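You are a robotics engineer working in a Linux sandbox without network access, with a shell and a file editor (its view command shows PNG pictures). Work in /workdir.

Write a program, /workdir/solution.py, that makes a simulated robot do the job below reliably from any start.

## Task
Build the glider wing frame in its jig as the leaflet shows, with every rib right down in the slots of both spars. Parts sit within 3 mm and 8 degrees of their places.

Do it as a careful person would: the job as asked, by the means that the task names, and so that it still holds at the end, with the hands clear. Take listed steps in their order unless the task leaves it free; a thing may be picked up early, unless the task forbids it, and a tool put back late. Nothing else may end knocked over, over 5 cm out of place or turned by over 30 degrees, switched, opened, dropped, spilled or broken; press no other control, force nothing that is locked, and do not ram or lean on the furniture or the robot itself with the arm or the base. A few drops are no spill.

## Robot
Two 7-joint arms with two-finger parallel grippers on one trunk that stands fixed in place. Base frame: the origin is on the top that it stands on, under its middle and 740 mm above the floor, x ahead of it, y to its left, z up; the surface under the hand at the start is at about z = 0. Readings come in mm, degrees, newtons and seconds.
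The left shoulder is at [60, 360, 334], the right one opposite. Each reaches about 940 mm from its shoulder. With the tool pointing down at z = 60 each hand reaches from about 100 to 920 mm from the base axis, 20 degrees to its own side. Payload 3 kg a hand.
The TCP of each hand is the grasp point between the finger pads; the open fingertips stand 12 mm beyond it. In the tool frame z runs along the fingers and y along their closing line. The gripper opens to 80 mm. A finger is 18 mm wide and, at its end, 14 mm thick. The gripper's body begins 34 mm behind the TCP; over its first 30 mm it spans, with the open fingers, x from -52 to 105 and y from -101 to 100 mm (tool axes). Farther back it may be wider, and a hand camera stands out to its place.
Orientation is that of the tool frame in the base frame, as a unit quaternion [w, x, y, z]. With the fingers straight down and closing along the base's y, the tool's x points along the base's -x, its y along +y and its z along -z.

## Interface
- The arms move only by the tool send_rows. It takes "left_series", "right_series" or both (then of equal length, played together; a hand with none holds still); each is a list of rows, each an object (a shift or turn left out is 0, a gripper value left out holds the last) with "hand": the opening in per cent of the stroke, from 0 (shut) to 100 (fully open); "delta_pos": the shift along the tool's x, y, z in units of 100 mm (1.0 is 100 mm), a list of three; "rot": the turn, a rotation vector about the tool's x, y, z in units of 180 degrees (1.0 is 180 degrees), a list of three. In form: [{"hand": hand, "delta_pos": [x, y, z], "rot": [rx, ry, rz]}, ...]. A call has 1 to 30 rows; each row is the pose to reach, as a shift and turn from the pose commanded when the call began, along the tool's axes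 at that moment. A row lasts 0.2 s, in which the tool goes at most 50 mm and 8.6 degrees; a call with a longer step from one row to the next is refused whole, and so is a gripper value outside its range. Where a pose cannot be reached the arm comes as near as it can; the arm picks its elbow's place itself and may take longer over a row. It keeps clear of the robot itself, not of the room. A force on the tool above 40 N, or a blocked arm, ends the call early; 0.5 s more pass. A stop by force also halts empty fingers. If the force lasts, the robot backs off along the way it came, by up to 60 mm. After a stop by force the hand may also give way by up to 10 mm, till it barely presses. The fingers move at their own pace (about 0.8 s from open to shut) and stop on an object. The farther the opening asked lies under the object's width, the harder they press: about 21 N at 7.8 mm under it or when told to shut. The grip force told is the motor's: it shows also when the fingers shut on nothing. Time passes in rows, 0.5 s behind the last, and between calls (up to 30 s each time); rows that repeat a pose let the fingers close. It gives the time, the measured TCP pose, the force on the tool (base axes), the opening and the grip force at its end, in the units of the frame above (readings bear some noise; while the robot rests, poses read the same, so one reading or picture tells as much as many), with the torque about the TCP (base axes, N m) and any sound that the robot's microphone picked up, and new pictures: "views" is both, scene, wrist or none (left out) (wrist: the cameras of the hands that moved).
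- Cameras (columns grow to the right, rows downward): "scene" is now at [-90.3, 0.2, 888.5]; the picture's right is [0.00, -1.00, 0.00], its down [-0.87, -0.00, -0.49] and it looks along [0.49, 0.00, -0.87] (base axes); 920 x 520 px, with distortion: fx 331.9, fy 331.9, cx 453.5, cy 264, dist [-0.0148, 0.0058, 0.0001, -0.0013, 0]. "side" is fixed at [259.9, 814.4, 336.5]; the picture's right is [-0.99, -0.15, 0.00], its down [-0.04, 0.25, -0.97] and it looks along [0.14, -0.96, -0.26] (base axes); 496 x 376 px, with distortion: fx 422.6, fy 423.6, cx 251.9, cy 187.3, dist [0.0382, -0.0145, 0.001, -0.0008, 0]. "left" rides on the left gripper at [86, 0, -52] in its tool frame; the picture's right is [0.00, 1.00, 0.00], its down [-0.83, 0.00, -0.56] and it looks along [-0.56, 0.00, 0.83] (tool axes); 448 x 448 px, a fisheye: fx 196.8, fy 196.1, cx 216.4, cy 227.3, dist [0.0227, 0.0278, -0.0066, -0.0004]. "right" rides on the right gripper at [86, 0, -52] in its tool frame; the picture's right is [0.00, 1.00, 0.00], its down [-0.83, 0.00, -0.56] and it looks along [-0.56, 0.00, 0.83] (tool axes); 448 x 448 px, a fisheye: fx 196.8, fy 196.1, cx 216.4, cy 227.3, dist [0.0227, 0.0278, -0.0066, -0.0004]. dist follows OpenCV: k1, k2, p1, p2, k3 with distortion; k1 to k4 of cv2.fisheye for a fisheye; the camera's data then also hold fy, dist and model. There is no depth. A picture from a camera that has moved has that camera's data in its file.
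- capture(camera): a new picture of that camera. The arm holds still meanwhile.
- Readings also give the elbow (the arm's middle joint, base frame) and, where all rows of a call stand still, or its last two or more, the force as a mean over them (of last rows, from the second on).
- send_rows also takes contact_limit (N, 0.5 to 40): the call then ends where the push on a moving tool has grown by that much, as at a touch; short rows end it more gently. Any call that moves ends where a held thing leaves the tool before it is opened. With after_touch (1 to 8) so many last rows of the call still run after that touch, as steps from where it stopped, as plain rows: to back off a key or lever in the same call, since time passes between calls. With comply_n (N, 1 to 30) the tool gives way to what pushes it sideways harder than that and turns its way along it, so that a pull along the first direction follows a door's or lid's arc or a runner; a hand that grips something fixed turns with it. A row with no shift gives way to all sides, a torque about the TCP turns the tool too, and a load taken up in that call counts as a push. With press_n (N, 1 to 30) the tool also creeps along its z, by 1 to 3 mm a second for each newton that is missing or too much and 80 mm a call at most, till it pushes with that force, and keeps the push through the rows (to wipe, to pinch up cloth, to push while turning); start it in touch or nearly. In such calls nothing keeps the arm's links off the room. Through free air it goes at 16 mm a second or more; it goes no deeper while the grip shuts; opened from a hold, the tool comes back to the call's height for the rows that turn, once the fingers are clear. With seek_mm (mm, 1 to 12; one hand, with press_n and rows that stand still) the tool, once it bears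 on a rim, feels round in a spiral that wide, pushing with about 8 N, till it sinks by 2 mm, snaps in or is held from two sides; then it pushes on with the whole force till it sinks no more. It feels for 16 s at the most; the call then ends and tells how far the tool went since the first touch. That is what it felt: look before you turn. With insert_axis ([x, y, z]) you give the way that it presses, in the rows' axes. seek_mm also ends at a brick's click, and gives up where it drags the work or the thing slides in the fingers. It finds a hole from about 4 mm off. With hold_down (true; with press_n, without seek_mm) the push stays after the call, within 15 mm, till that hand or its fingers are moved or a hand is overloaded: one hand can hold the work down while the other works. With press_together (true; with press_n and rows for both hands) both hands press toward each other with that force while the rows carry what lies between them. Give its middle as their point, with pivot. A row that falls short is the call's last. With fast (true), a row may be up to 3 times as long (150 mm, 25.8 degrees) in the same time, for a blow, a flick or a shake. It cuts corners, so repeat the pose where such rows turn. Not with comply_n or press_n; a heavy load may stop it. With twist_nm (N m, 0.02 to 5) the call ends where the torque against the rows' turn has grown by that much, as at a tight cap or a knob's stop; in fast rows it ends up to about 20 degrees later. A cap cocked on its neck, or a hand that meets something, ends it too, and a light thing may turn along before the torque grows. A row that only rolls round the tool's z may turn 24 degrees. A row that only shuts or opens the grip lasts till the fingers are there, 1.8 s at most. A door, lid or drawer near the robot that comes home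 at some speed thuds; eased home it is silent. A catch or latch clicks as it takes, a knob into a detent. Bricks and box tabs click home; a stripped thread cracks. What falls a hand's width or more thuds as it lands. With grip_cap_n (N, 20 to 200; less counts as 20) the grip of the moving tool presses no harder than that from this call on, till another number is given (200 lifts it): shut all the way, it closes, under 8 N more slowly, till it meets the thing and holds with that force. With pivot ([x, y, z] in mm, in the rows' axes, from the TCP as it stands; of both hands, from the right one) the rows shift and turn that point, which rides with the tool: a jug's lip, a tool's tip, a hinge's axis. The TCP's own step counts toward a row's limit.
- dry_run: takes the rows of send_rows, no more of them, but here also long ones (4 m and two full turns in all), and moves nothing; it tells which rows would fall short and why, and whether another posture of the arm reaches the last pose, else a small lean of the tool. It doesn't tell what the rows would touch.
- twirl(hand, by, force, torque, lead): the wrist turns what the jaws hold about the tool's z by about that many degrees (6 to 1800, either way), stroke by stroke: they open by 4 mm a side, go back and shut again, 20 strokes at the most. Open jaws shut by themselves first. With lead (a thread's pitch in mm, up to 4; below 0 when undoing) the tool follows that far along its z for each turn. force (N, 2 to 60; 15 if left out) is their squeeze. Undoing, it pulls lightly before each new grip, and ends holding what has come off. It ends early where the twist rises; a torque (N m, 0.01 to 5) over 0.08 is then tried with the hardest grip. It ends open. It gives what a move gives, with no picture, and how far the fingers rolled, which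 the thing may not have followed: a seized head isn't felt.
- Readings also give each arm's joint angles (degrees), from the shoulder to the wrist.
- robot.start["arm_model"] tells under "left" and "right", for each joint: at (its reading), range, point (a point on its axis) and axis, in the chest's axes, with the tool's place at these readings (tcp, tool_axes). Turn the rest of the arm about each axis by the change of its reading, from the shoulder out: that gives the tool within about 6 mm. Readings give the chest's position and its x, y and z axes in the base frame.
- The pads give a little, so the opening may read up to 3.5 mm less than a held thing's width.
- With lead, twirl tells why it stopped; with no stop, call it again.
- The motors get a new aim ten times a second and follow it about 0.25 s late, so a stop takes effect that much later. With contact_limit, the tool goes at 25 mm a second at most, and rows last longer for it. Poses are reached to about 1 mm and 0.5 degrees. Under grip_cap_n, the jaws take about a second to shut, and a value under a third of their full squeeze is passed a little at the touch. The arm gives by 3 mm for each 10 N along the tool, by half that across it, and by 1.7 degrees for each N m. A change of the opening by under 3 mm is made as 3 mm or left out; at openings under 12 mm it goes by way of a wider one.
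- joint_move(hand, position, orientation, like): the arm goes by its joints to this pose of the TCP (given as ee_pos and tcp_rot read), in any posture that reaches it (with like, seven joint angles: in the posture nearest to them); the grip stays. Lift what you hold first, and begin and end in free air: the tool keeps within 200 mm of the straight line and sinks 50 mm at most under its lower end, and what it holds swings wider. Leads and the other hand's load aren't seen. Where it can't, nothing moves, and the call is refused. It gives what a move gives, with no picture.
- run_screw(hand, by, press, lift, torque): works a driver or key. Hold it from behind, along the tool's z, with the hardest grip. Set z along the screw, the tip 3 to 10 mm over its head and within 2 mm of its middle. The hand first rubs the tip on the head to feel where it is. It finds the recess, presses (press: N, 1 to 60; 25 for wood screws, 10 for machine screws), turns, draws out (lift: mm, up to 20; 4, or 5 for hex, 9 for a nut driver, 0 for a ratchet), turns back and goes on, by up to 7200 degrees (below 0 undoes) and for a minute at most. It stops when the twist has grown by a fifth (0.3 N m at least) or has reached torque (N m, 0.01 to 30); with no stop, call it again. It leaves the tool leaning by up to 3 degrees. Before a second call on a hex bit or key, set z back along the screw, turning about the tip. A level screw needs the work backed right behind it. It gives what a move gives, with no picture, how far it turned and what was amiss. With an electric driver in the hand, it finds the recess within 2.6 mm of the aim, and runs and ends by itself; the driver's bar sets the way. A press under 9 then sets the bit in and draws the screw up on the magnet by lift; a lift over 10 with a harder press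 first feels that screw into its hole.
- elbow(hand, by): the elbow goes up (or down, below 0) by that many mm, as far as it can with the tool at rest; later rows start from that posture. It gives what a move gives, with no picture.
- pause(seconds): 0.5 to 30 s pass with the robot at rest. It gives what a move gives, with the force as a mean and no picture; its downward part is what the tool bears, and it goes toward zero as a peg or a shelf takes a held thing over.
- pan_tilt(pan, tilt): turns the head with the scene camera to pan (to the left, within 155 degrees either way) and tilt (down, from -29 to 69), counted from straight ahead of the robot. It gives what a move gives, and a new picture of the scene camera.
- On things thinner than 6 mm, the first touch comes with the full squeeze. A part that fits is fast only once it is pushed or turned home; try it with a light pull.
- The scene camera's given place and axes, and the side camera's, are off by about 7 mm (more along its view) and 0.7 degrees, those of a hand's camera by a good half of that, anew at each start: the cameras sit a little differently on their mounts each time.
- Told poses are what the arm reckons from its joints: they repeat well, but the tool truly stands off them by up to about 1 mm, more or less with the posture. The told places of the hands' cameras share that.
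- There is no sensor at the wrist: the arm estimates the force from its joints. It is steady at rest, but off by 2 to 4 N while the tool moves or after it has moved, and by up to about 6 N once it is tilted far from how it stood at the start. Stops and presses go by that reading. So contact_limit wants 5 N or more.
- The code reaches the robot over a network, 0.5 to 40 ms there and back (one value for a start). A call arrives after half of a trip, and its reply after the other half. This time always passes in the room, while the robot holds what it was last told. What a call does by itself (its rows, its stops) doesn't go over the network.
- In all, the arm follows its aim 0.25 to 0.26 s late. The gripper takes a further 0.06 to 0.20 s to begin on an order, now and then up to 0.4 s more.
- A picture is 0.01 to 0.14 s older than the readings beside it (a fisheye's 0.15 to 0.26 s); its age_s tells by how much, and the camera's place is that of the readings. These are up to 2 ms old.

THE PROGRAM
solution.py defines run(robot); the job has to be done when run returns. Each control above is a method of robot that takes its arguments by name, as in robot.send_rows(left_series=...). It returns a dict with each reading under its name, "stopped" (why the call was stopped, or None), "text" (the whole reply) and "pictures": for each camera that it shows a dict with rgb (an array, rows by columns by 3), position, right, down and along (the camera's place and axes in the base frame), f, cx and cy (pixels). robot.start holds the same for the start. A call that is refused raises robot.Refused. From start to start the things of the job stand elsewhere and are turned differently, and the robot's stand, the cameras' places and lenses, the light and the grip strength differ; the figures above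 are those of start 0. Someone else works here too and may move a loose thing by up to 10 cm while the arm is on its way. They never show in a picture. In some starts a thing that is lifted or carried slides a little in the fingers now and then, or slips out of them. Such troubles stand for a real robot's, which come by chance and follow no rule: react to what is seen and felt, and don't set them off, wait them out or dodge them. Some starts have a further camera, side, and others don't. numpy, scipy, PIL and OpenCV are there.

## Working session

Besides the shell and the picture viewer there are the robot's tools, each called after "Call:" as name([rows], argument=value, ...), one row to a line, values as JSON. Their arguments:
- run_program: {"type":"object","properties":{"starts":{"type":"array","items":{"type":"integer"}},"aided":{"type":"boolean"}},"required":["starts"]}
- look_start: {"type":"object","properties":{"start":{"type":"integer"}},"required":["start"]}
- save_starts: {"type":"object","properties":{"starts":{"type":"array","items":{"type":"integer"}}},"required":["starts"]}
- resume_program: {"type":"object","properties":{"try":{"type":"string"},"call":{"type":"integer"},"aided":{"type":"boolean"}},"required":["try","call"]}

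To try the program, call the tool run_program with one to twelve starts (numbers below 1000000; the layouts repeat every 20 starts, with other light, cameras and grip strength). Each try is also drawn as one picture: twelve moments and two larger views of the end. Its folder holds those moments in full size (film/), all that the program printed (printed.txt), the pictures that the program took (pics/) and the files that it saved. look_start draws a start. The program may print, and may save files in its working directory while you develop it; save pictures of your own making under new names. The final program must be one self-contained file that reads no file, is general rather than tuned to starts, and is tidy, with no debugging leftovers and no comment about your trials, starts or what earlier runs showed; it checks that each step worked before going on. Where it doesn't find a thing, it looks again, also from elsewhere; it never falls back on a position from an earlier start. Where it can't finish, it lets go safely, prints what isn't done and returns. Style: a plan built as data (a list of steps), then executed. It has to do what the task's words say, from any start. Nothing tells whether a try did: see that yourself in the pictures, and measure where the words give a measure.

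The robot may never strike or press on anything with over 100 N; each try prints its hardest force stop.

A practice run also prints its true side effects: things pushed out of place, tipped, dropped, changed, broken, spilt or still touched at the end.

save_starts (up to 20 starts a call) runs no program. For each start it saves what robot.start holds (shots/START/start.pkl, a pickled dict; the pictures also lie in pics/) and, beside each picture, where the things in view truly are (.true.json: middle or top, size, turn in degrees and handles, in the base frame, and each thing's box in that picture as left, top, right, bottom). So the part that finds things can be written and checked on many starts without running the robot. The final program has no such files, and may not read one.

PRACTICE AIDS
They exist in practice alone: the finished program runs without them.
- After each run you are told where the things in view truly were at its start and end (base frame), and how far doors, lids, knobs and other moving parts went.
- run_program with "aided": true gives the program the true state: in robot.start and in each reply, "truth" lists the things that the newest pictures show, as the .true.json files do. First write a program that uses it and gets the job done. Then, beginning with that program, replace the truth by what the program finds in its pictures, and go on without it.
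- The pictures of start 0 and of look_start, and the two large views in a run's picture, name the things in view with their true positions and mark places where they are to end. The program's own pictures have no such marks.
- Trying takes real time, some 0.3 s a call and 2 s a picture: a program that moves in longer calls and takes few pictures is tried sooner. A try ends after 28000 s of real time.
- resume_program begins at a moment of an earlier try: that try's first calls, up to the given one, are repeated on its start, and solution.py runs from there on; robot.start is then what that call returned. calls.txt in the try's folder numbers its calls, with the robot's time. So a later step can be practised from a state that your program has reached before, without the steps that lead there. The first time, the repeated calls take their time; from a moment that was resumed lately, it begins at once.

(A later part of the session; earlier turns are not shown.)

```bash
cd /workdir && cat src/f_plan.py src/c_kit.py && cat dev/o_elbow.py dev/t60.py dev/log.py dev/res.py dev/mk.py
```

```text
# ---------------------------------------------------------------- the job


def along_span(x, z):
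    return Pose((x, 0, z), turn(Z, 90))


RIBS = [(kind, Pose(side * station * Y)) for kind, station in zip((ORANGE_RIB, WHITE_RIB, BLUE_RIB), STATIONS) for side in (-1, 1)]

PLAN = [
    ('find the jig', Bench.find_jig, {}),
    ('draw the hands back', Bench.draw_back, {}),
    ('find the leaflet', Bench.find_leaflet, {}),
    ("feel the board's height with the left hand", Bench.feel_board, {'side': 'left'}),
    ("calibrate the left hand's camera", Bench.calibrate, {'side': 'left'}),
    ("feel the board's height with the right hand", Bench.feel_board, {'side': 'right'}),
    ("calibrate the right hand's camera", Bench.calibrate, {'side': 'right'}),
    ("calibrate the head's camera", Bench.calibrate_head, {}),
    ('measure where the leaflet stands', Bench.find_leaflet, {}),
    ('find the parts', Bench.take_stock, {}),
    ('rear spar into the jig', Bench.lay, {'kind': REAR_SPAR, 'seat': along_span(REAR_AT, 0), 'clear': 12}),
    ('main spar into the jig', Bench.lay, {'kind': MAIN_SPAR, 'seat': along_span(0, 0), 'clear': 12}),
    *[(f'{"left" if seat.p[1] > 0 else "right"} {kind.name} into both spars', Bench.slot_in, {'kind': kind, 'seat': seat})
      for kind, seat in RIBS],
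    ('every rib right down', Bench.press_ribs, {'ribs': RIBS}),
    ('carbon tube into the notches', Bench.lay_tube, {'kind': TUBE, 'seat': along_span(TUBE_AT, TUBE_SEAT), 'clear': 14}),
    ('servo saddle astride the rear spar', Bench.lay, {'kind': SADDLE, 'seat': along_span(REAR_AT, 0), 'clear': 25}),
    ('hands clear', Bench.hands_clear, {}),
]
ATTEMPTS = 12


def carry_out(bench, name, skill, arguments):
    """Does one step of the plan, if need be in several attempts. Tells whether it is done."""
    for attempt in range(ATTEMPTS):
        try:
            if attempt:
                bench.recover(attempt)
            skill(bench, **arguments)
            return True
        except (Trouble, ValueError, bench.robot.Refused) as trouble:
            print(f'{name}: {trouble}')
    return False


def run(robot):
    bench = Bench(robot)
    for number, step in enumerate(PLAN):
        if not carry_out(bench, *step):
            undone = PLAN[number:-1] if carry_out(bench, *PLAN[-1]) else PLAN[number:]
            if undone:
                print('Not done:', '; '.join(name for name, _, _ in undone))
                return
    print('The wing frame is built.')
# ---------------------------------------------------------------- the kit, as measured

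ORANGE = Paint((2.45, 0.49, 0.07), 0.35, darkest=0.25)
WHITE = Paint((1.0, 1.0, 1.0), 0.25, darkest=1.9)
BLUE = Paint((0.19, 0.65, 2.16), 0.4)
YELLOW = Paint((1.85, 1.1, 0.05), 0.25)
GREEN = Paint((0.7, 1.25, 1.05), 0.14)
LIGHT_WOOD = Paint((1.45, 1.02, 0.53), 0.2, darkest=0.4)
DARK_WOOD = Paint((1.74, 0.83, 0.43), 0.16, brightest=0.7)
BLACK = Paint((1.0, 1.0, 1.0), 0.45, brightest=0.35)
INK = Paint((0.85, 1.1, 1.05), 0.4, brightest=0.55)

# The jig's frame: the origin is on the board, in the middle of the main spar's line; x points to the rear spar.
BOARD_HEIGHT = 9.0
REAR_AT, TUBE_AT, TUBE_SEAT = 62.0, 22.0, 19.0
STATIONS = {30: 200, 90: 180, 150: 160}


def slot(at, width, mouth, floor):
    """Outline of a slot with a chamfered mouth, as met when going round the part."""
    s = np.sign(floor - mouth)
    side = [(width / 2 + 0.8, mouth), (width / 2, mouth + 1.2 * s), (width / 2, floor)]
    return [(at - s * a, b) for a, b in side] + [(at + s * a, b) for a, b in side[::-1]]


def spar_shape(height):
    slots = [p for at in (150, 90, 30, -30, -90, -150) for p in slot(at, 6.8, height, height / 2)]
    return Shape(Prism([(-170, 0), (170, 0), (170, height)] + slots + [(-170, height)], -2.5, 2.5))


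def rib_top(x, chord, height):
    """Height of a rib's upper edge at x behind its main notch."""
    s = np.clip(x / chord + 0.3, 0, 1)
    nose = 0.3 + 0.7 * np.sqrt(np.clip(1 - (1 - s / 0.3) ** 2, 0, 1))
    tail = 0.03 + 9.7 * (0.2969 * s**0.5 - 0.126 * s - 0.3516 * s**2 + 0.2843 * s**3 - 0.1015 * s**4)
    return height * np.where(s < 0.3, nose, tail) + np.interp(s, (0, 0.07, 0.25, 0.43, 0.8, 1), (-0.15, -0.4, 0, -0.25, 0, 0.4))


def rib_shape(chord, height):
    s = np.array([0, .004, .012, .025, .05, .08, .12, .17, .23, .3, .37, .45, .55, .65, .75, .85, .93, 1])
    x = (s - 0.3) * chord
    under = [(a, 0.3 * height * (1 - np.sqrt(1 - (1 - b / 0.17) ** 2))) for a, b in zip(x, s) if 0 < b < 0.18]
    top = [(a, rib_top(a, chord, height)) for a in x[::-1] if abs(a - TUBE_AT) > 7]
    notch = slot(TUBE_AT, 8.8, rib_top(TUBE_AT, chord, height), TUBE_SEAT)
    top = [p for p in top if p[0] > TUBE_AT] + notch + [p for p in top if p[0] < TUBE_AT]
    return Shape(Prism(under + slot(0, 5.8, 0, 10.3) + slot(REAR_AT, 5.8, 0, 7.3) + [(x[-1], 0)] + top, -3, 3))


def strokes(*ends):
    """Points and directions along printed lines, each given by its two ends."""
    rows = [(p, unit(np.subtract(b, a))) for a, b in ends for p in np.linspace(a, b, int(np.linalg.norm(np.subtract(b, a)) / 5) + 1)]
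    return np.array(rows).transpose(1, 0, 2)


def pattern(yes, no):
    """Probes for sweep(): places that have the paint, and places that have not."""
    return np.array([(*p, 1 / len(yes)) for p in yes] + [(*p, -1 / len(no)) for p in no])


def rectangle(x0, x1, y0, y1, z, step=20):
    xs, ys = (np.arange(a + step / 2, b, step) for a, b in ((x0, x1), (y0, y1)))
    return [(x, y, z) for x in xs for y in (y0, y1)] + [(x, y, z) for x in (x0, x1) for y in ys]


def top_pattern(shape):
    """Probes along the top of an upright part, beside it and beyond its ends."""
    x, y, z = shape.points.T
    ridge = [(at, z[np.abs(x - at) < 4].max()) for at in np.linspace(x.min() + 4, x.max() - 4, 14)]
    beyond = [(at + s * d, top) for s, (at, top) in ((-1, ridge[0]), (1, ridge[-1])) for d in (11, 15, 19, 23)]

    def pairs(places, apart):
        return [(at, s * apart, top) for at, top in places for s in (-1, 1)]

    return pattern(pairs(ridge, 0.6 * y.max()), pairs(ridge[::2], y.max() + 7) + pairs(beyond, 0.6 * y.max()))


def borders(panels, scale):
    """Points along the borders of the leaflet's panels, drawn to this scale about their middles."""
    corners = np.array(panels, float)
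    corners = scale * corners + (1 - scale) * corners.mean(1, keepdims=True)
    points = np.concatenate([corners + t * (np.roll(corners, 1, 1) - corners) for t in (0.2, 0.5, 0.8)])
    return SHEET(np.insert(points.reshape(-1, 2), 2, 0, axis=1))


JIG_SHAPE = Shape(box(-75, 155, -195, 195, -BOARD_HEIGHT, 0), spacing=20)
JIG_RIM = Shape(*[box(x, x + 5, -195, 195, -BOARD_HEIGHT, 0) for x in (-75, 150)], spacing=1000)
JIG_PATTERN = pattern(rectangle(-63, 143, -183, 183, 0, 40) + [(x, y, 0) for x in (-10, 10, 23, 52, 72, 85) for y in (-60, 0, 60)],
                      rectangle(-73, 153, -193, 193, 0, 40) + [(x, y, 0) for x in (0, REAR_AT) for y in range(-160, 161, 40)])
JIG_LINES = strokes(*[((a, s * y, 0), (b, s * y, 0)) for y, chord in STATIONS.items() for s in (-1, 1)
                      for a, b in ((5 - 0.3 * chord, -8), (8, 54), (70, 0.7 * chord - 5))],
                    *[((x, a, 0), (x, b, 0)) for x in (0, REAR_AT) for a, b in ((-82, -38), (-22, 22), (38, 82))])

# The rails of the racks beside and behind the jig, which the fingers keep off.
RAILS = Shape(*[box(x0, x1, *sorted((s * y0, s * y1)), -BOARD_HEIGHT, top) for s in (-1, 1)
                for x0, x1, y0, y1, top in ((180, 280, 110, 130, 1), (54, 72, 241, 359, -1), (154, 172, 241, 359, -1))], spacing=20)

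# Beyond the racks the hands stay above the height of a carton, and they never leave the bench sideways.
KEEP_OUT = Shape(*[box(-900, 900, *sorted((s * near, s * 1500)), -100, top) for s in (-1, 1) for near, top in ((415, 45), (475, 1500))],
                 spacing=1000)

# The leaflet's frame: the origin is on the table, under the middle of the sheet's foot; x points away from the reader.
SHEET = Pose((0, 0, 6), turn(Y, -60))
LEAFLET_SHAPE = Shape(box(0, 300, -210, 210, -120, 0, SHEET), box(0, 193, -210, 210, 0, 4), spacing=20)
DARK_PANELS = [[(225, 196), (262, 167), (226, 75), (190, 103)], [(50, 62), (86, 31), (50, -61), (14, -30)],
               [(79, -75), (79, -192), (12, -192), (12, -75)]]
LEAFLET_PATTERN = pattern(borders(DARK_PANELS, 0.85), borders(DARK_PANELS, 1.15))


CUBE_TURNS = Rotation.create_group('O').as_matrix().round()


@dataclass(eq=False)
class Kind:
    """A kind of part. Its frame: x along it, y across it, z up from its underside."""
    name: str
    paint: Paint
    shape: Shape    # the first prism bears the paint
    count: int
    width: float    # between the fingers
    grip: tuple     # where the TCP is on it
    openings: tuple
    leans: list     # (pitch, roll, yaw) that the hand may have on it, the best first
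    reversible: bool = True

    def __post_init__(self):
        self.painted = Shape(self.shape.prisms[0])
        self.pattern = top_pattern(self.painted)
        low, high = self.painted.points.min(0), self.painted.points.max(0)
        self.middle, self.length = (low + high) / 2, high[0] - low[0]
        self.skin = self.shape.prisms[0].skin(7)
        xs, beyond = np.linspace(-0.45, 0.45, 14) * self.length, [s * (self.length / 2 + d) for s in (-1, 1) for d in (10, 15, 20, 25)]
        self.bar = pattern([(x, 0, 0) for x in xs], [(x, y, 0) for x in xs[::2] for y in (-30, 30)] + [(x, 0, 0) for x in beyond])
        self.slender = self.length > 100
        self.sides = [R for R in CUBE_TURNS if R[0, 0] or not self.slender]
        self.tumbles = [R @ turn(X if self.slender else Z, half)
                        for R in self.sides if R[0, 0] >= 0 or not self.reversible for half in (0, 45)]
        self.stations = np.arange(10, self.length - (5 if self.reversible else 30), 16) - self.length / 2 if self.slender else [0]

    def turned(self, pose, yaw):
        """The pose turned about the part's middle."""
        return pose * Pose(self.middle - turn(Z, yaw) @ self.middle, turn(Z, yaw))

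    def twins(self, pose):
        """The poses in which the part looks the same as in this one."""
        return [pose, self.turned(pose, 180)] if self.reversible else [pose]

    def upright(self, pose, ground=BOARD_HEIGHT):
        """The part standing at the height ground, with the place and the turn of this pose."""
        R = turn(Z, pose.yaw)
        return Pose((pose(self.middle) - R @ self.middle) * (1, 1, 0) + ground * Z, R)

    def apart(self, pose, other):
        """How far apart, seen from above, the part's middles are in two poses."""
        return np.linalg.norm((pose(self.middle) - other(self.middle))[:2])

    def alike(self, pose, other):
        """Whether the part lies about the same in two poses, but for a shift along itself."""
        shift = (pose(self.middle) - other(self.middle)) @ pose.R
        return np.linalg.norm(shift[1:]) < 4 and any(twin.off(other)[1] < 15 for twin in self.twins(pose))

    def squared(self, pose):
        """The pose without a slight roll, which the fingers undo. Of a square part, any face will do for the top."""
        roll = np.degrees(np.arctan2(pose.R[2, 1], pose.R[2, 2]))
        lean, slight = ((roll + 45) % 90 - 45, 20) if self.middle[2] == self.width / 2 else (roll, 10)
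        R = pose.R @ turn(X, lean * (abs(lean) > slight) - roll)
        return Pose(pose(self.middle) - R @ self.middle, R)

    def needs_turning(self, held):
        """Whether one hand alone cannot stand up a part that is held so."""
        return self.slender and held.R[2, 2] > -0.5

    def hold(self, R, station):
        """A hold with the tool's axes R, this far along the part from its middle.

        Returns the pose, in the part's frame, of fingertips that just reach both faces to be gripped; and the width between these.
        """
        tips = Pose(self.middle + station * X, R)
        points = tips.inv()(self.shape.points)
        _, y, z = points[np.abs(points[:, 0]) < 9].T
        return tips * Pose((0, (y.min() + y.max()) / 2, max(z[y < y.min() + 1].min(), z[y > y.max() - 1].min()))), np.ptp(y)

    def next_hold(self, held):
        """The hold by which the other hand takes over a part that is held so: a quarter turn nearer its top. None if there is no room."""
        x, _, z = held.inv().R.T
        way = np.sign(x[0])
        station = held.inv().p[0] - self.middle[0] - way * (70 + 110 * max(0, way * z[0]))
        side = max((R for R in self.sides if R[0, 0] == way and abs(R[:, 2] @ z) < 0.5), key=lambda R: R[2, 2])
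        return self.hold(side @ turn(Y, 180), station) if self.stations[0] <= station <= self.stations[-1] else None


def rib_kind(name, paint, chord, height):
    return Kind(name, paint, rib_shape(chord, height), 2, 6, (3.5, 0, 30), (20, 14), PITCHES, reversible=False)


ACROSS = Pose(R=turn(Z, 90))
PITCHES = [(pitch, 0, 0) for pitch in (14, 19, 7)]
ROLLS = [(0, side * roll, 0) for roll in (0, 8, 14, 19, 23, 27) for side in (1, -1)]
ANY_LEANS = sorted(itertools.product((0, 10, -10, -20, -28), (0, 10, -10), (0, 15, -15, 28, -28)),
                   key=lambda lean: np.abs(lean) @ (1, 2, 1))
SADDLE_SHAPE = Shape(Prism([(-20, 0)] + slot(0, 5.8, 0, 15) + [(20, 0), (20, 17), (-20, 17)], -26, 26, ACROSS),
                     box(-10.5, 10.5, -6, 6, 17, 35), box(-15, 15, -6, 6, 17, 20), box(-14.5, 14.5, -2.5, 2.5, 38, 40))

MAIN_SPAR = Kind('main spar', LIGHT_WOOD, spar_shape(20), 1, 5, (0, 0, 20), (22, 27, 16), ROLLS)
REAR_SPAR = Kind('rear spar', DARK_WOOD, spar_shape(14), 1, 5, (0, 0, 14), (22, 16), ROLLS)
ORANGE_RIB = rib_kind('orange rib', ORANGE, 200, 31)
WHITE_RIB = rib_kind('white rib', WHITE, 180, 29)
BLUE_RIB = rib_kind('blue rib', BLUE, 160, 27)
TUBE = Kind('carbon tube', BLACK, Shape(box(-170, 170, -4, 4, 0, 8)), 1, 8, (0, 0, 15), (18, 14, 12), ROLLS)
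SADDLE = Kind('servo saddle', YELLOW, SADDLE_SHAPE, 1, 12, (0, 0, 34), (34,), ANY_LEANS)
KINDS = [MAIN_SPAR, REAR_SPAR, ORANGE_RIB, WHITE_RIB, BLUE_RIB, TUBE, SADDLE]



ATTEMPTS = 1
def _out(j):
    a, b, c = np.radians(j[:3])
    R = Rotation.from_euler('ZYZ', [a, b, c]).as_matrix()
    return -(R @ (82.5, 0, 316))[1]
def _stress(b, **k):
    arm = b.right; rng = np.random.default_rng(SEED); send = Arm.send; st = dict(worst=0, stages=0, rows=0, unw=0, at=None)
    def one(self, poses, opening=None, **o):
        st['stages'] += 1
        for p in poses:
            j0 = np.array(self.joints); r = send(self, [p], opening, **o); j1 = np.array(self.joints); st['rows'] += 1
            w = max(_out(j0 + t * (j1 - j0)) for t in np.linspace(0, 1, 11))
            if self is arm and w > st['worst']: st['worst'], st['at'] = w, (b.robot.n, j0[:3].tolist(), j1[:3].tolist(), self.elbow_out)
            if r['stopped']: break
            if self is arm and self.elbow_out > 70: raise Trouble('elbow out')
        return r
    Arm.send = one
    b.park(*b.arms)
    for n in range(COUNT):
        pose = Pose((rng.uniform(560, 690), rng.uniform(-410, -340), 0), turn(Z, rng.uniform(0, 180)))
        far, yaw, again = rng.uniform() < 0.6, rng.choice([0, 90, -90, 180]), rng.uniform() < 0.5
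        b.loose[SADDLE] = [pose]; st.update(worst=0, stages=0, rows=0); n0 = b.robot.n; tw = []
        try:
            goal = b.viewpoint(arm, SADDLE, pose)
            if far:
                options = [Pose(pose.p + (-20, -20, 100), attitude(pose.yaw + y, p)) for y in range(0, 360, 45) for p in (0, 14, -14)]
                options = [t for t in options if b.room(arm, t, HAND_POINTS, b.bodies()) > 10 and abs(arm.twist(t)) > 100]
                goal = options[rng.integers(1000) % len(options)] if options else goal
            b.travel(arm, goal, 34); tw.append(round(arm.twist(goal)))
            g = b.plan_grasp(arm, SADDLE, pose, b.bodies(without=pose), None)
            if g:
                goal = g.ready.shifted(30 * Z); b.travel(arm, goal); tw.append(round(arm.twist(goal)))
            if again: b.travel(arm, b.jig * Pose((62, 0, 110), attitude(90 if yaw > 0 else -90)))
            b.park(arm)
        except Trouble as t:
            b.park(arm)
        LOG('CASE', n, tw, 'worst %.0f' % st['worst'], 'stages', st['stages'], 'rows', st['rows'], 'unwinds', b.robot.n - n0 - st['rows'], st['at'])
Bench.lay = _stress
SEED, COUNT = 1, 24
import glob,re,sys
import numpy as np
for f in sorted(glob.glob('runs/*/trace.txt')):
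    if int(f[5:8])<int(sys.argv[1]): continue
    R=[]
    for l in open(f):
        m=re.match(r'(\d+) right ([\d.]+) (\[.*?\]) (\[.*?\]) elbow (\[.*?\]) (\[.*?\])',l)
        if m: R.append((int(m[1]),eval(m[3]),eval(m[5]),eval(m[6])))
    if len(R)<100: continue
    out=np.array([-r[2][1]-360 for r in R]); i=out.argmax()
    print(f[5:16],'n',len(R),'max out %.0f'%out[i],'n>30:',(out>30).sum(),R[i][0],R[i][1],R[i][3],'minJ7 %.0f'%min(r[3][6] for r in R))
# ---- dev logging (not part of the final program)
import pickle, time, traceback
np.set_printoptions(suppress=True, precision=2, linewidth=220)
_F = None; _ev = []; _T = [0.0]
def LOG(*a):
    print('%6.1f' % _T[0], *a, file=_F, flush=True)
def _p(pose): return '%s%s' % (pose.p.round(1), np.degrees(Rotation.from_matrix(pose.R).as_euler('xyz')).round(1))
class Spy:
    def __init__(s, robot):
        s.r, s.start, s.Refused, s.known, s.n, s.trace = robot, robot.start, robot.Refused, [], 0, None; s.see(robot.start)
    def see(s, r):
        from scipy.optimize import linear_sum_assignment as lsa
        T = [t for t in (r.get('truth') or []) if any(w in t['name'] for w in ('spar', 'rib', 'tube', 'saddle', 'leaflet', 'carton'))]
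        pairs = {}
        if T and s.known:
            C = np.array([[np.linalg.norm(np.array(t['centre']) - k['centre']) + (1e5 if k['name'] != t['name'] else 0) + 20 * abs(max(k['size']) - max(t['size'])) for k in s.known] for t in T])
            pairs = {i: j for i, j in zip(*lsa(C)) if C[i, j] < 1e4}
        for i, t in enumerate(T):
            if i not in pairs: s.known.append(dict(t)); continue
            k = s.known[pairs[i]]; c = np.array(t['centre'])
            if np.linalg.norm(c - k['centre']) > 2.5 or abs(t['tilt'] - k['tilt']) > 5:
                near = min(np.linalg.norm(c - r[h + '_ee_pos']) for h in ('left', 'right')) if 'left_ee_pos' in r else 0
                if near > 60 or t['tilt'] > 30: LOG('   !! moved', t['name'], k['centre'], k['yaw'], '->', t['centre'], t['yaw'], t['tilt'])
                k.update(t)
    def __getattr__(s, name):
        def f(**kw):
            r = getattr(s.r, name)(**kw); s.last = r; s.n += 1; _T[0] = r.get('t', _T[0]); s.see(r)
            extra = [l for l in r['text'].split('\n') if any(w in l for w in ('leant', 'short', 'sound', 'thud', 'heard', 'left the', 'slid', 'slip', 'click')) and 'truth' not in l]
            if extra or r['stopped']: LOG('   ## call', s.n, r['stopped'], extra)
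            for h in ('left', 'right'):
                if h + '_series' in kw or kw.get('hand') == h: print(s.n, h, r['t'], r[h + '_ee_pos'], r[h + '_tcp_rot'], 'elbow', r[h + '_elbow'], r[h + '_joint angles'], r[h + '_force'], r[h + '_finger_gap'], file=_G)
            if getattr(s, 'trace', None) is not None: s.trace.append(r)
            return r
        return f
def _wrap(owner, name, after):
    old = owner[name] if isinstance(owner, dict) else getattr(owner, name)
    def new(*a, **k):
        out = old(*a, **k); after(out, *a, **k); return out
    owner.__setitem__(name, new) if isinstance(owner, dict) else setattr(owner, name, new)
_views = []
def _keep(v):
    if not any(v is w for w in _views): _views.append(v)
    return [i for i, w in enumerate(_views) if w is v][0]
def _kname(shape): return next((k.name for k in KINDS if shape is k.shape), 'frame')
def _refined(out, shape, pose, views, others, freedom, *a):
    LOG('    refine', _kname(shape), 'v', [_keep(v) for v in views], _p(out[0]), 'step', pose.to(out[0]), 'share %.2f' % out[1])
    _ev.append((_kname(shape), [_keep(v) for v in views], (pose.p, pose.R), (out[0].p, out[0].R), [(_kname(s), p.p, p.R) for s, p in others if _kname(s) != 'frame']))
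_wrap(globals(), 'refine', _refined)
_wrap(globals(), 'fit_lines', lambda out, lines, pose, views, *a: LOG('    lines v', [_keep(v) for v in views], _p(out[0]), 'step', pose.to(out[0]), 'share %.2f' % out[1]))
_wrap(Bench, 'plan_grasp', lambda g, *a, **k: LOG('    grasp', g and (_p(g.tool * Pose(R=turn(Y, 180))), g.opening)))
_wrap(Bench, 'take', lambda o, b, arm, kind, g, **k: LOG('  took', kind.name, 'gap', arm.gap, 'slip', g.held.to(arm.held), 'call', b.robot.n))
_wrap(Bench, 'check', lambda o, b, arm, kind, seat: LOG('  check', kind.name, 'off %.1f' % o))
_wrap(Bench, 'level', lambda o, b, arm, seat: LOG('  level', _p(arm.held.inv() * Pose(R=turn(Y, 180)))))
def _G_(g): return '%s open %.0f w %.1f held %s' % (_p(g.tool * Pose(R=turn(Y, 180))), g.opening, g.width, _p(g.held.inv() * Pose(R=turn(Y, 180))))
def _true(b, kind, pose):
    T = [t for t in b.robot.known if kind.name.split()[-1] in t['name']]
    t = T and min(T, key=lambda t: np.linalg.norm(np.array(t['centre']) - pose(kind.middle)))
    return t and (t['centre'], t['yaw'], t['tilt'])
_wrap(globals(), 'make_out', lambda o, kind, views, *a: LOG('    make_out v', [_keep(v) for v in views], [(round(float(s), 2), p(kind.middle).round().tolist(), round(np.degrees(np.arccos(p.R[2, 2].clip(-1, 1))))) for p, s in o]))
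_mo = []; _B = []
_wrap(globals(), 'make_out', lambda o, kind, views, guesses, *a: _mo.append(dict(kind=kind.name, views=[_keep(v) for v in views], guesses=[_pp(g) for g in guesses],
    state=_state(_B[-1], ''), truth=_true(_B[-1], kind, o[0][0]), found=_pp(o[0][0]))))
_wrap(Bench, 'locate', lambda p, b, kind, near, *a: LOG('  LOCATE', kind.name, 'near', near(kind.middle).round(), p and (p(kind.middle).round(1), _p(p), 'true', _true(b, kind, p)), 'call', b.robot.n))
_wrap(Bench, 'improvise', lambda c, b, kind, pose, *a: LOG('    improvise', pose(kind.middle).round(), c and (c[0].side, _G_(c[1]))))
_wrap(Bench, 'hand_over', lambda a, b, g: LOG('  HANDED to', a.side, 'gap', a.gap, 'call', b.robot.n))
_wrap(Bench, 'put_aside', lambda o, b, arm, *a: LOG('  ASIDE', _p(arm.pose * arm.held), 'call', b.robot.n))
_wrap(Bench, 'drag', lambda o, b, kind, pose, *a: LOG('  DRAGGED to', b.loose[kind][0](kind.middle).round(), _p(b.tried[-1] * Pose(R=turn(Y, 180))), 'call', b.robot.n))
_wrap(Bench, 'line_up', lambda home, b, arm, *a: LOG('  home', _p(home * Pose(R=turn(Y, 180))), 'gap', arm.gap, 'call', b.robot.n))
_wrap(Bench, 'take_stock', lambda o, b, *a: [LOG('  stock', k.name, [(*p.p[:2].round().tolist(), round(p.yaw)) for p in b.loose[k][:4]]) for k in KINDS if b.missing(k)])
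_wrap(Bench, 'find_leaflet', lambda o, b: LOG('  leaflet', _p(b.leaflet)))
_wrap(Arm, 'correct', lambda o, arm, sh: LOG('  bias', arm.bias, 'mount', _p(arm.mount)))
def _rel(o, b, arm, seat, away):
    T = b.robot.last.get('truth') or []; at = (b.jig * seat).p
    LOG('  released', arm.side, b.seated[-1][0].name, [(t['name'][:4], t['centre'], t['tilt']) for t in T if t['centre'][0] < 330 and ('main' in t['name'] or ('rib' in t['name'] and abs(t['centre'][1] - at[1]) < 20))])
_wrap(Bench, 'release', _rel)
_press = Arm.press; _presses = []
def _press2(arm, home, goal, force):
    arm.robot.trace = tr = []; f0 = arm.push; rows = []; send = arm.send
    def spy(poses, *a, **k):
        r = send(poses, *a, **k); rows.append((arm.pose.p, poses[-1].p, r[arm.side + '_force'])); return r
    arm.send = spy
    try: h = _press(arm, home, goal, force)
    finally: arm.robot.trace = None; del arm.send
    _presses.append((arm.side, arm.kind and arm.kind.name, home.p, np.array(rows)))
    P = [np.array(r[arm.side + '_ee_pos']) + arm.bias - home.p for r in tr]
    LOG('    press %.0f,%.0f -> %.1f |' % (home.p[0], home.p[1], h), ' '.join('%.1f/%.0f' % (p[2], r[arm.side + '_force'][2] - f0) for p, r in zip(P, tr)), '| xy', P[-2][:2] if len(P) > 1 else '')
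    return h
Arm.press = _press2
_init = Trouble.__init__
def _tr(self, text): LOG('TROUBLE', text); _init(self, text)
Trouble.__init__ = _tr
_states = {}
_pp = lambda p: p and (p.p.tolist(), p.R.tolist())
def _state(b, name):
    seats = [a.get('seat') for _, _, a in PLAN]
    return dict(name=name, jig=_pp(b.jig), leaflet=_pp(b.leaflet), head_error=_pp(b.head_error), loose=[[_pp(p) for p in b.loose[k]] for k in KINDS],
        seated=[[i for i, s in enumerate(seats) if s is seat][0] for _, seat in b.seated], astray=b.astray, origin=_pp(b.origin), tried=[_pp(p) for p in b.tried], last=b.last_arm.side,
        arms=[dict(bias=a.bias.tolist(), mount=_pp(a.mount), aim=_pp(a.aim)) for a in (b.left, b.right)])
def _restore(S):
    global PLAN
    full = PLAN
    def init(b, robot):
        up = lambda t: t and Pose(*t)
        b.robot, b.jig, b.leaflet, b.head_error = robot, up(S['jig']), up(S['leaflet']), up(S['head_error'])
        b.loose = {k: [up(p) for p in l] for k, l in zip(KINDS, S['loose'])}
        b.seated = [(full[i][2]['kind'], full[i][2]['seat']) for i in S['seated']]
        b.astray, b.origin, b.tried = S.get('astray', False), up(S.get('origin')) or Pose(), [up(p) for p in S.get('tried', [])]
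        for side, d in zip(('left', 'right'), S['arms']):
            a = Arm.__new__(Arm); a.robot, a.side, a.sign = robot, side, 1 if side == 'left' else -1; a.shoulder = np.array([60, 360 * a.sign, 334])
            a.bias, a.mount, a.aim, a.kind, a.held, a.dropped = np.array(d['bias']), up(d['mount']), up(d['aim']), None, None, None
            a.read(robot.start); setattr(b, side, a)
        b.last_arm = getattr(b, S['last']); b.arms = b.left, b.right
    Bench.__init__ = init
    first = [n for n, _, _ in full].index(S['name'])
    PLAN = [(n, s if first <= i < first + S.get('steps', 99) else (lambda b, **k: None), a) for i, (n, s, a) in enumerate(full)]
def _named(name, skill):
    def f(b, **k):
        b.step = name; _B.append(b); LOG('STEP', name, 'call', b.robot.n, 'cpu %.0f' % time.process_time()); _states[b.robot.n] = _state(b, name)
        return getattr(b, skill.__name__)(**k)
    return f
PLAN = [(n, _named(n, s), a) for n, s, a in PLAN]
_run = run
def run(robot):
    global _F, _G
    _F, _G = open('log.txt', 'w'), open('trace.txt', 'w', buffering=1)
    try: _run(Spy(robot))
    except Exception: LOG(traceback.format_exc()); raise
    finally:
        LOG('END cpu %.0f' % time.process_time())
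        pickle.dump(dict(mo=_mo, presses=_presses, states=_states, ev=_ev, views=[dict(rgb=v.rgb, p=v.pose.p, R=v.pose.R, focal=v.focal, centre=v.centre, dist=v.dist, fisheye=v.fisheye,
            tool=(v.covers[0][1].p, v.covers[0][1].R, 2 * (-v.covers[0][0].prisms[0].high[1] + 0.3)) if v.covers else None) for v in _views]), open('dev.pkl', 'wb'))
# python dev/res.py RUN CALL [STEPS]: dev build that resumes at the step begun at this call
import sys,glob,pickle,subprocess
subprocess.run(['python','/workdir/dev/mk.py','log.py'])
S=pickle.load(open(glob.glob(f'/workdir/runs/{sys.argv[1]}*/dev.pkl')[0],'rb'))['states'][int(sys.argv[2])]
if int(sys.argv[1][:3])<66: S['seated']=[i+2 for i in S['seated']]
if len(sys.argv)>3: S['steps']=int(sys.argv[3])
open('/workdir/solution.py','a').write('\n_restore(%r)\n'%S+''.join(open('/workdir/dev/'+f).read() for f in sys.argv[4:])); print(S['name'])
import glob,sys
def src(upto='z'):
    return ''.join(open(f).read() for f in sorted(glob.glob('/workdir/src/?_*.py')) if f.split('/')[-1][0]<=upto)
if __name__=='__main__':
    s=src()
    if len(sys.argv)>1: s+='\n\n'+''.join(open('/workdir/dev/'+f).read() for f in sys.argv[1:])
    open('/workdir/solution.py','w').write(s.rstrip('\n')+'\n'); print(len(s.split('\n')),'lines')
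```

```bash
cd /workdir && sed -n 278,472p src/e_bench.py
```

```text
                return pose
            near = pose

    def locate(self, kind, near, others):
        """The pose of a part that lies anyhow within two hands' widths of the pose near, or None."""
        alike = [body for body in others if body[0] is kind.shape]
        masks = [(JIG_RIM, self.jig), (LEAFLET_SHAPE, self.leaflet)] + alike
        best, views = (near, 0), []
        for again in range(4):
            aim = kind.upright(best[0])
            for _ in range(2):
                views.append(self.look_at(kind, aim, views))
            fits = [(pose, score) for pose, score in make_out(kind, views, [best[0], self.origin], masks, others)
                    if all(kind.apart(pose, other) > 6 for _, other in alike)]
            pose, score = fits[0] if fits else (near, 0)
            if again and score > 0.45 and kind.apart(pose, best[0]) < 40:
                return kind.squared(pose)
            best = max(best, (pose, score), key=lambda fit: fit[1])
            views = views if kind.apart(best[0], aim) < 50 and len(views) < 4 else []

    def confirm(self, kind, view, pose, others):
        """Corrects the part's place across and its turn in a view along it. Returns its pose and how well it fits."""
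        pose = align(kind.painted, kind.paint, pose, [view], others + [(kind.shape, pose)], (0, 2, 0, 0, 0, 150 / kind.length))
        return refine(kind.shape, pose, [view], others, (0.2, 2, 0.1, 0.5, 0.1, 2))

    def jig_in(self, view, parts, others):
        """The jig's pose as the view shows it by these seated parts. That takes the arm's own error out of a measurement."""
        if len(parts) < 2:
            return self.jig
        return refine(joined([(kind.shape, seat) for kind, seat in parts]), self.jig, [view], others, (1, 1, 0.3, 0, 0, 0.2))[0]

    # -- taking a part

    def untried(self, tool):
        return not any(np.linalg.norm(tool.p - other.p) < 20 and abs(tool.R[:, 1] @ other.R[:, 1]) > 0.9 for other in self.tried)

    def plan_grasp(self, arm, kind, pose, others, seat, least=0.25):
        """The grasp of an upright part with enough room, both here and at the seat, that leans least; None if there is none."""
        if (np.abs(pose.R[2] - Z) > (0.2, 0.09, 1)).any():
            return None
        options = []
        for way, (rank, (pitch, roll, yaw)) in itertools.product(kind.twins(pose), enumerate(kind.leans)):
            held, slope = Pose(kind.grip, attitude(0, pitch)).inv(), np.degrees(np.arcsin(-way.R[2, 0]))
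            rise = kind.width / 2 * abs(np.sin(np.radians(roll)))
            tipped = Pose(way.p + rise * Z, turn(Z, way.yaw + yaw) @ turn(Y, slope) @ turn(X, roll))
            tool = tipped * held.inv()
            hand = min(self.room(arm, at, HAND_POINTS, others) for at in (tool, tool.shifted(45 * tipped.R @ Z)))
            if seat:
                hand = min(hand, self.room(arm, self.seat_for(arm, kind, seat, held) * held.inv(), HAND_POINTS, self.fixed()))
            for opening, aside in itertools.product(kind.openings, (0, 1, -1)):
                grasp = Grasp(tool * Pose(aside * Y), held, opening, kind.width)
                tips = grasp.tool(finger_points(opening))
                fingers = min(clearance(tips, others + [(kind.shape, pose)]), tips[:, 2].min())
                options.append((min(hand / 10, fingers / 2.5, 1) - 0.005 * rank - 0.05 * abs(aside) - 1e-4 * abs(arm.twist(tool)), grasp))
        merit, grasp = max(options, key=lambda option: option[0])
        return grasp if merit > least and self.untried(grasp.tool) else None

    def seat_for(self, arm, kind, seat, held):
        """The part's pose in its seat, the way round that suits the arm."""
        return min(kind.twins(self.jig * seat), key=lambda pose: abs(arm.twist(pose * held.inv())))

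    def pick(self, kind, seat):
        """Takes a loose part of the kind, ready to go into the seat, and returns the arm that holds it.

        Of two ribs it takes the one across the jig from the seat. A place where the hand finds nothing is struck off.
        """
        self.park(*self.arms)
        places = self.loose[kind]
        for _ in range(8):
            if not places:
                break
            if not self.astray:
                first = min(places[:self.missing(kind)], key=lambda place: self.jig.inv()(place.p)[1] * seat.p[1])
                places.sort(key=lambda place: place is not first)
            others = self.bodies(without=places[0])
            places[0] = pose = not self.astray and self.recognise(kind, places[0], others) or self.locate(kind, places[0], others)
            was_astray, self.astray = self.astray, bool(pose)
            if not pose:
                del places[0]
                if was_astray:
                    break
                continue
            arm, grasp = next(((arm, grasp) for arm in self.arms_for(kind, pose)
                               if (grasp := self.plan_grasp(arm, kind, pose, others, seat))), (None, None))
            if not grasp:
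                self.bring_up(kind, pose, others, seat)
                continue
            self.travel(self.alone(arm), grasp.ready, grasp.opening)
            pose, share = self.confirm(kind, arm.look(), pose, others)
            if share > 0.35 or was_astray:
                self.take(arm, kind, share > 0.35 and self.plan_grasp(arm, kind, pose, others, seat) or grasp)
                return arm
        raise Trouble(f'no {kind.name} is to be found')

    def clasp(self, arm, kind, grasp):
        """Lowers the open fingers round the part and closes them. Where a tip catches at a narrow gap, it tries a little to either side."""
        self.travel(arm, grasp.ready, grasp.opening)
        for aside in (0, 1, -1, 2, -2):
            tool = grasp.tool * Pose(aside * Y)
            near = tool.shifted(15 * grasp.up)
            arm.send(between(arm.aim, near, 10, 8) + between(near, tool, 5, 8), contact_limit=12)
            short = arm.pose.off(tool)[0]
            if not grasp.shortfall < short < 10:
                break
        if short > grasp.shortfall:
            raise Trouble(f'the fingers meet something at the {kind.name}')
        arm.grip(0)
        if not -3 < arm.gap - grasp.width < grasp.play:
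            arm.grip(grasp.opening)
            raise Trouble(f'the fingers have missed the {kind.name}')
        slip = grasp.held.to(arm.pose.inv() * grasp.tool * grasp.held)
        arm.kind, arm.held = kind, grasp.held.nudged(slip * (1, 0, 1, 0, 1, 0))

    def take(self, arm, kind, grasp):
        """Grips the first loose part of the kind and lifts it."""
        self.tried.append(grasp.tool)
        self.clasp(arm, kind, grasp)
        self.origin, self.astray, self.tried = self.loose[kind].pop(0), False, []
        arm.move(arm.aim.shifted(15 * grasp.up), pace=5)
        arm.move(grasp.ready, pace=15)

    # -- standing a part up again

    def makeshift_grasps(self, kind, pose):
        """Ways to take a part as it lies, each with what it costs. From each of them the hands can work round to the part's top."""
        for side, pitch, station in itertools.product(kind.sides, (0, 15, -15, -25, -30, 45), kind.stations):
            axes = pose.R @ side
            if axes[2, 2] < 0.5:
                continue
            tips, width = kind.hold(side @ attitude(0, pitch), station)
            if kind.needs_turning(tips.inv()) and not kind.next_hold(tips.inv()):
                continue
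            roll = np.degrees(np.arctan2(axes[2, 1], axes[2, 2]))
            skews = {(round(-share * roll / 5) * 5, 0) for share in (0, 0.5, 1)}
            skews |= {(0, yaw) for yaw in (15, -15, 28, -28) if not kind.slender}
            for (roll, yaw), depth in itertools.product(skews, (11, 6)):
                sink = width / 2 * abs(np.sin(np.radians(roll)))
                deeper = Pose((depth + sink - 12) * Z)
                tool = Pose(pose(tips.p), axes @ turn(X, roll) @ turn(Z, yaw) @ attitude(0, pitch)) * deeper
                from_top, tilt = np.degrees(np.arccos(np.clip((-tips.R[2, 2], -tool.R[2, 2]), -1, 1)))
                cost = 3 * min(from_top, 90) + 2 * tilt + abs(station) + 3 * abs(roll + yaw) - 15 * depth
                if sink < 6 and abs(roll) <= 35 and self.untried(tool):
                    yield cost / 1000, Grasp(tool, (tips * deeper).inv(), 0, width, 3 + abs(yaw) / 2, (depth + 1) / 2)

    def improvise(self, kind, pose, others):
        """The arm and the makeshift grasp that do best for room and cost; None if none has room."""
        best, close = (-np.inf, None), [body for body in others if clearance(pose(kind.shape.points[::5]), [body]) < 60]
        for cost, grasp in sorted(self.makeshift_grasps(kind, pose), key=lambda option: option[0]):
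            if 1 - cost < best[0]:
                break
            rooms = {}
            for opening in np.minimum(grasp.width + np.array((10, 7, 16, 24)), 80):
                tips = grasp.tool.shifted(5 * grasp.up)(finger_points(opening))
                rooms[opening] = min(clearance(tips, close + [(kind.shape, pose)]), tips[:, 2].min(), 3)
            grasp.opening = max(rooms, key=rooms.get)
            for arm in self.arms if rooms[grasp.opening] > 1.5 else ():
                hand = min(self.room(arm, at, HAND_POINTS, others) for at in (grasp.tool, grasp.ready))
                merit = min(hand / 12, rooms[grasp.opening] / 3) - cost - 5e-4 * abs(arm.twist(grasp.tool) + 40)
                if hand > 5 and merit > best[0]:
                    best = (merit, (arm, grasp))
        return best[1]

    def bring_up(self, kind, pose, others, seat):
        """Does something toward having the part stand upright with room around it."""
        choice = len(self.tried) % 4 < 3 and self.improvise(kind, pose, others)
        if not choice:
            return self.drag(kind, pose, others)
        arm, grasp = choice
        self.take(self.alone(arm), kind, grasp)
        while kind.needs_turning(arm.held):
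            arm = self.hand_over(arm)
        self.put_aside(arm, seat)

    def hand_over(self, giver):
        """Passes the held part to the other hand, which takes it a quarter turn nearer its top. Returns that hand's arm."""
        kind, taker = giver.kind, self.other(giver)
        tips, width = kind.next_hold(giver.held)
        first, second = giver.held.inv(), tips * Pose(-Z)
        along, up = np.sign(first.R[0, 0]) * X, -unit(unit(first.R[:, 2] * (0, 1, 1)) + second.R[:, 2])
        R = turn(Z, 90 * giver.sign) @ np.array([along, np.cross(up, along), up])
        self.travel(giver, Pose(MEETING - R @ (first.p + second.p) / 2, R) * first)
        self.clasp(taker, kind, Grasp(giver.pose * giver.held * second, second.inv(), width + 24, width, 3))
        giver.let_go(giver.gap + 20, -60 * giver.aim.R @ Z)
        return self.alone(taker)

    def touch_down(self, arm, tool, opening=None, force=8):
        """Brings the hand down gently till it bears on something, about in this pose. Returns how far above the pose that is."""
        self.travel(arm, tool.shifted(35 * Z), opening)
        arm.send(between(arm.aim, tool.shifted(14 * Z), 6, 8), contact_limit=12)
        return arm.press(tool, -5, force)

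    def put_aside(self, arm, seat=None):
        """Sets the held part down, as upright as the hand allows, in a free place from which it can be taken to the seat."""
        def resting(pitch):
            part = Pose(R=attitude(0, pitch)) * arm.held
```

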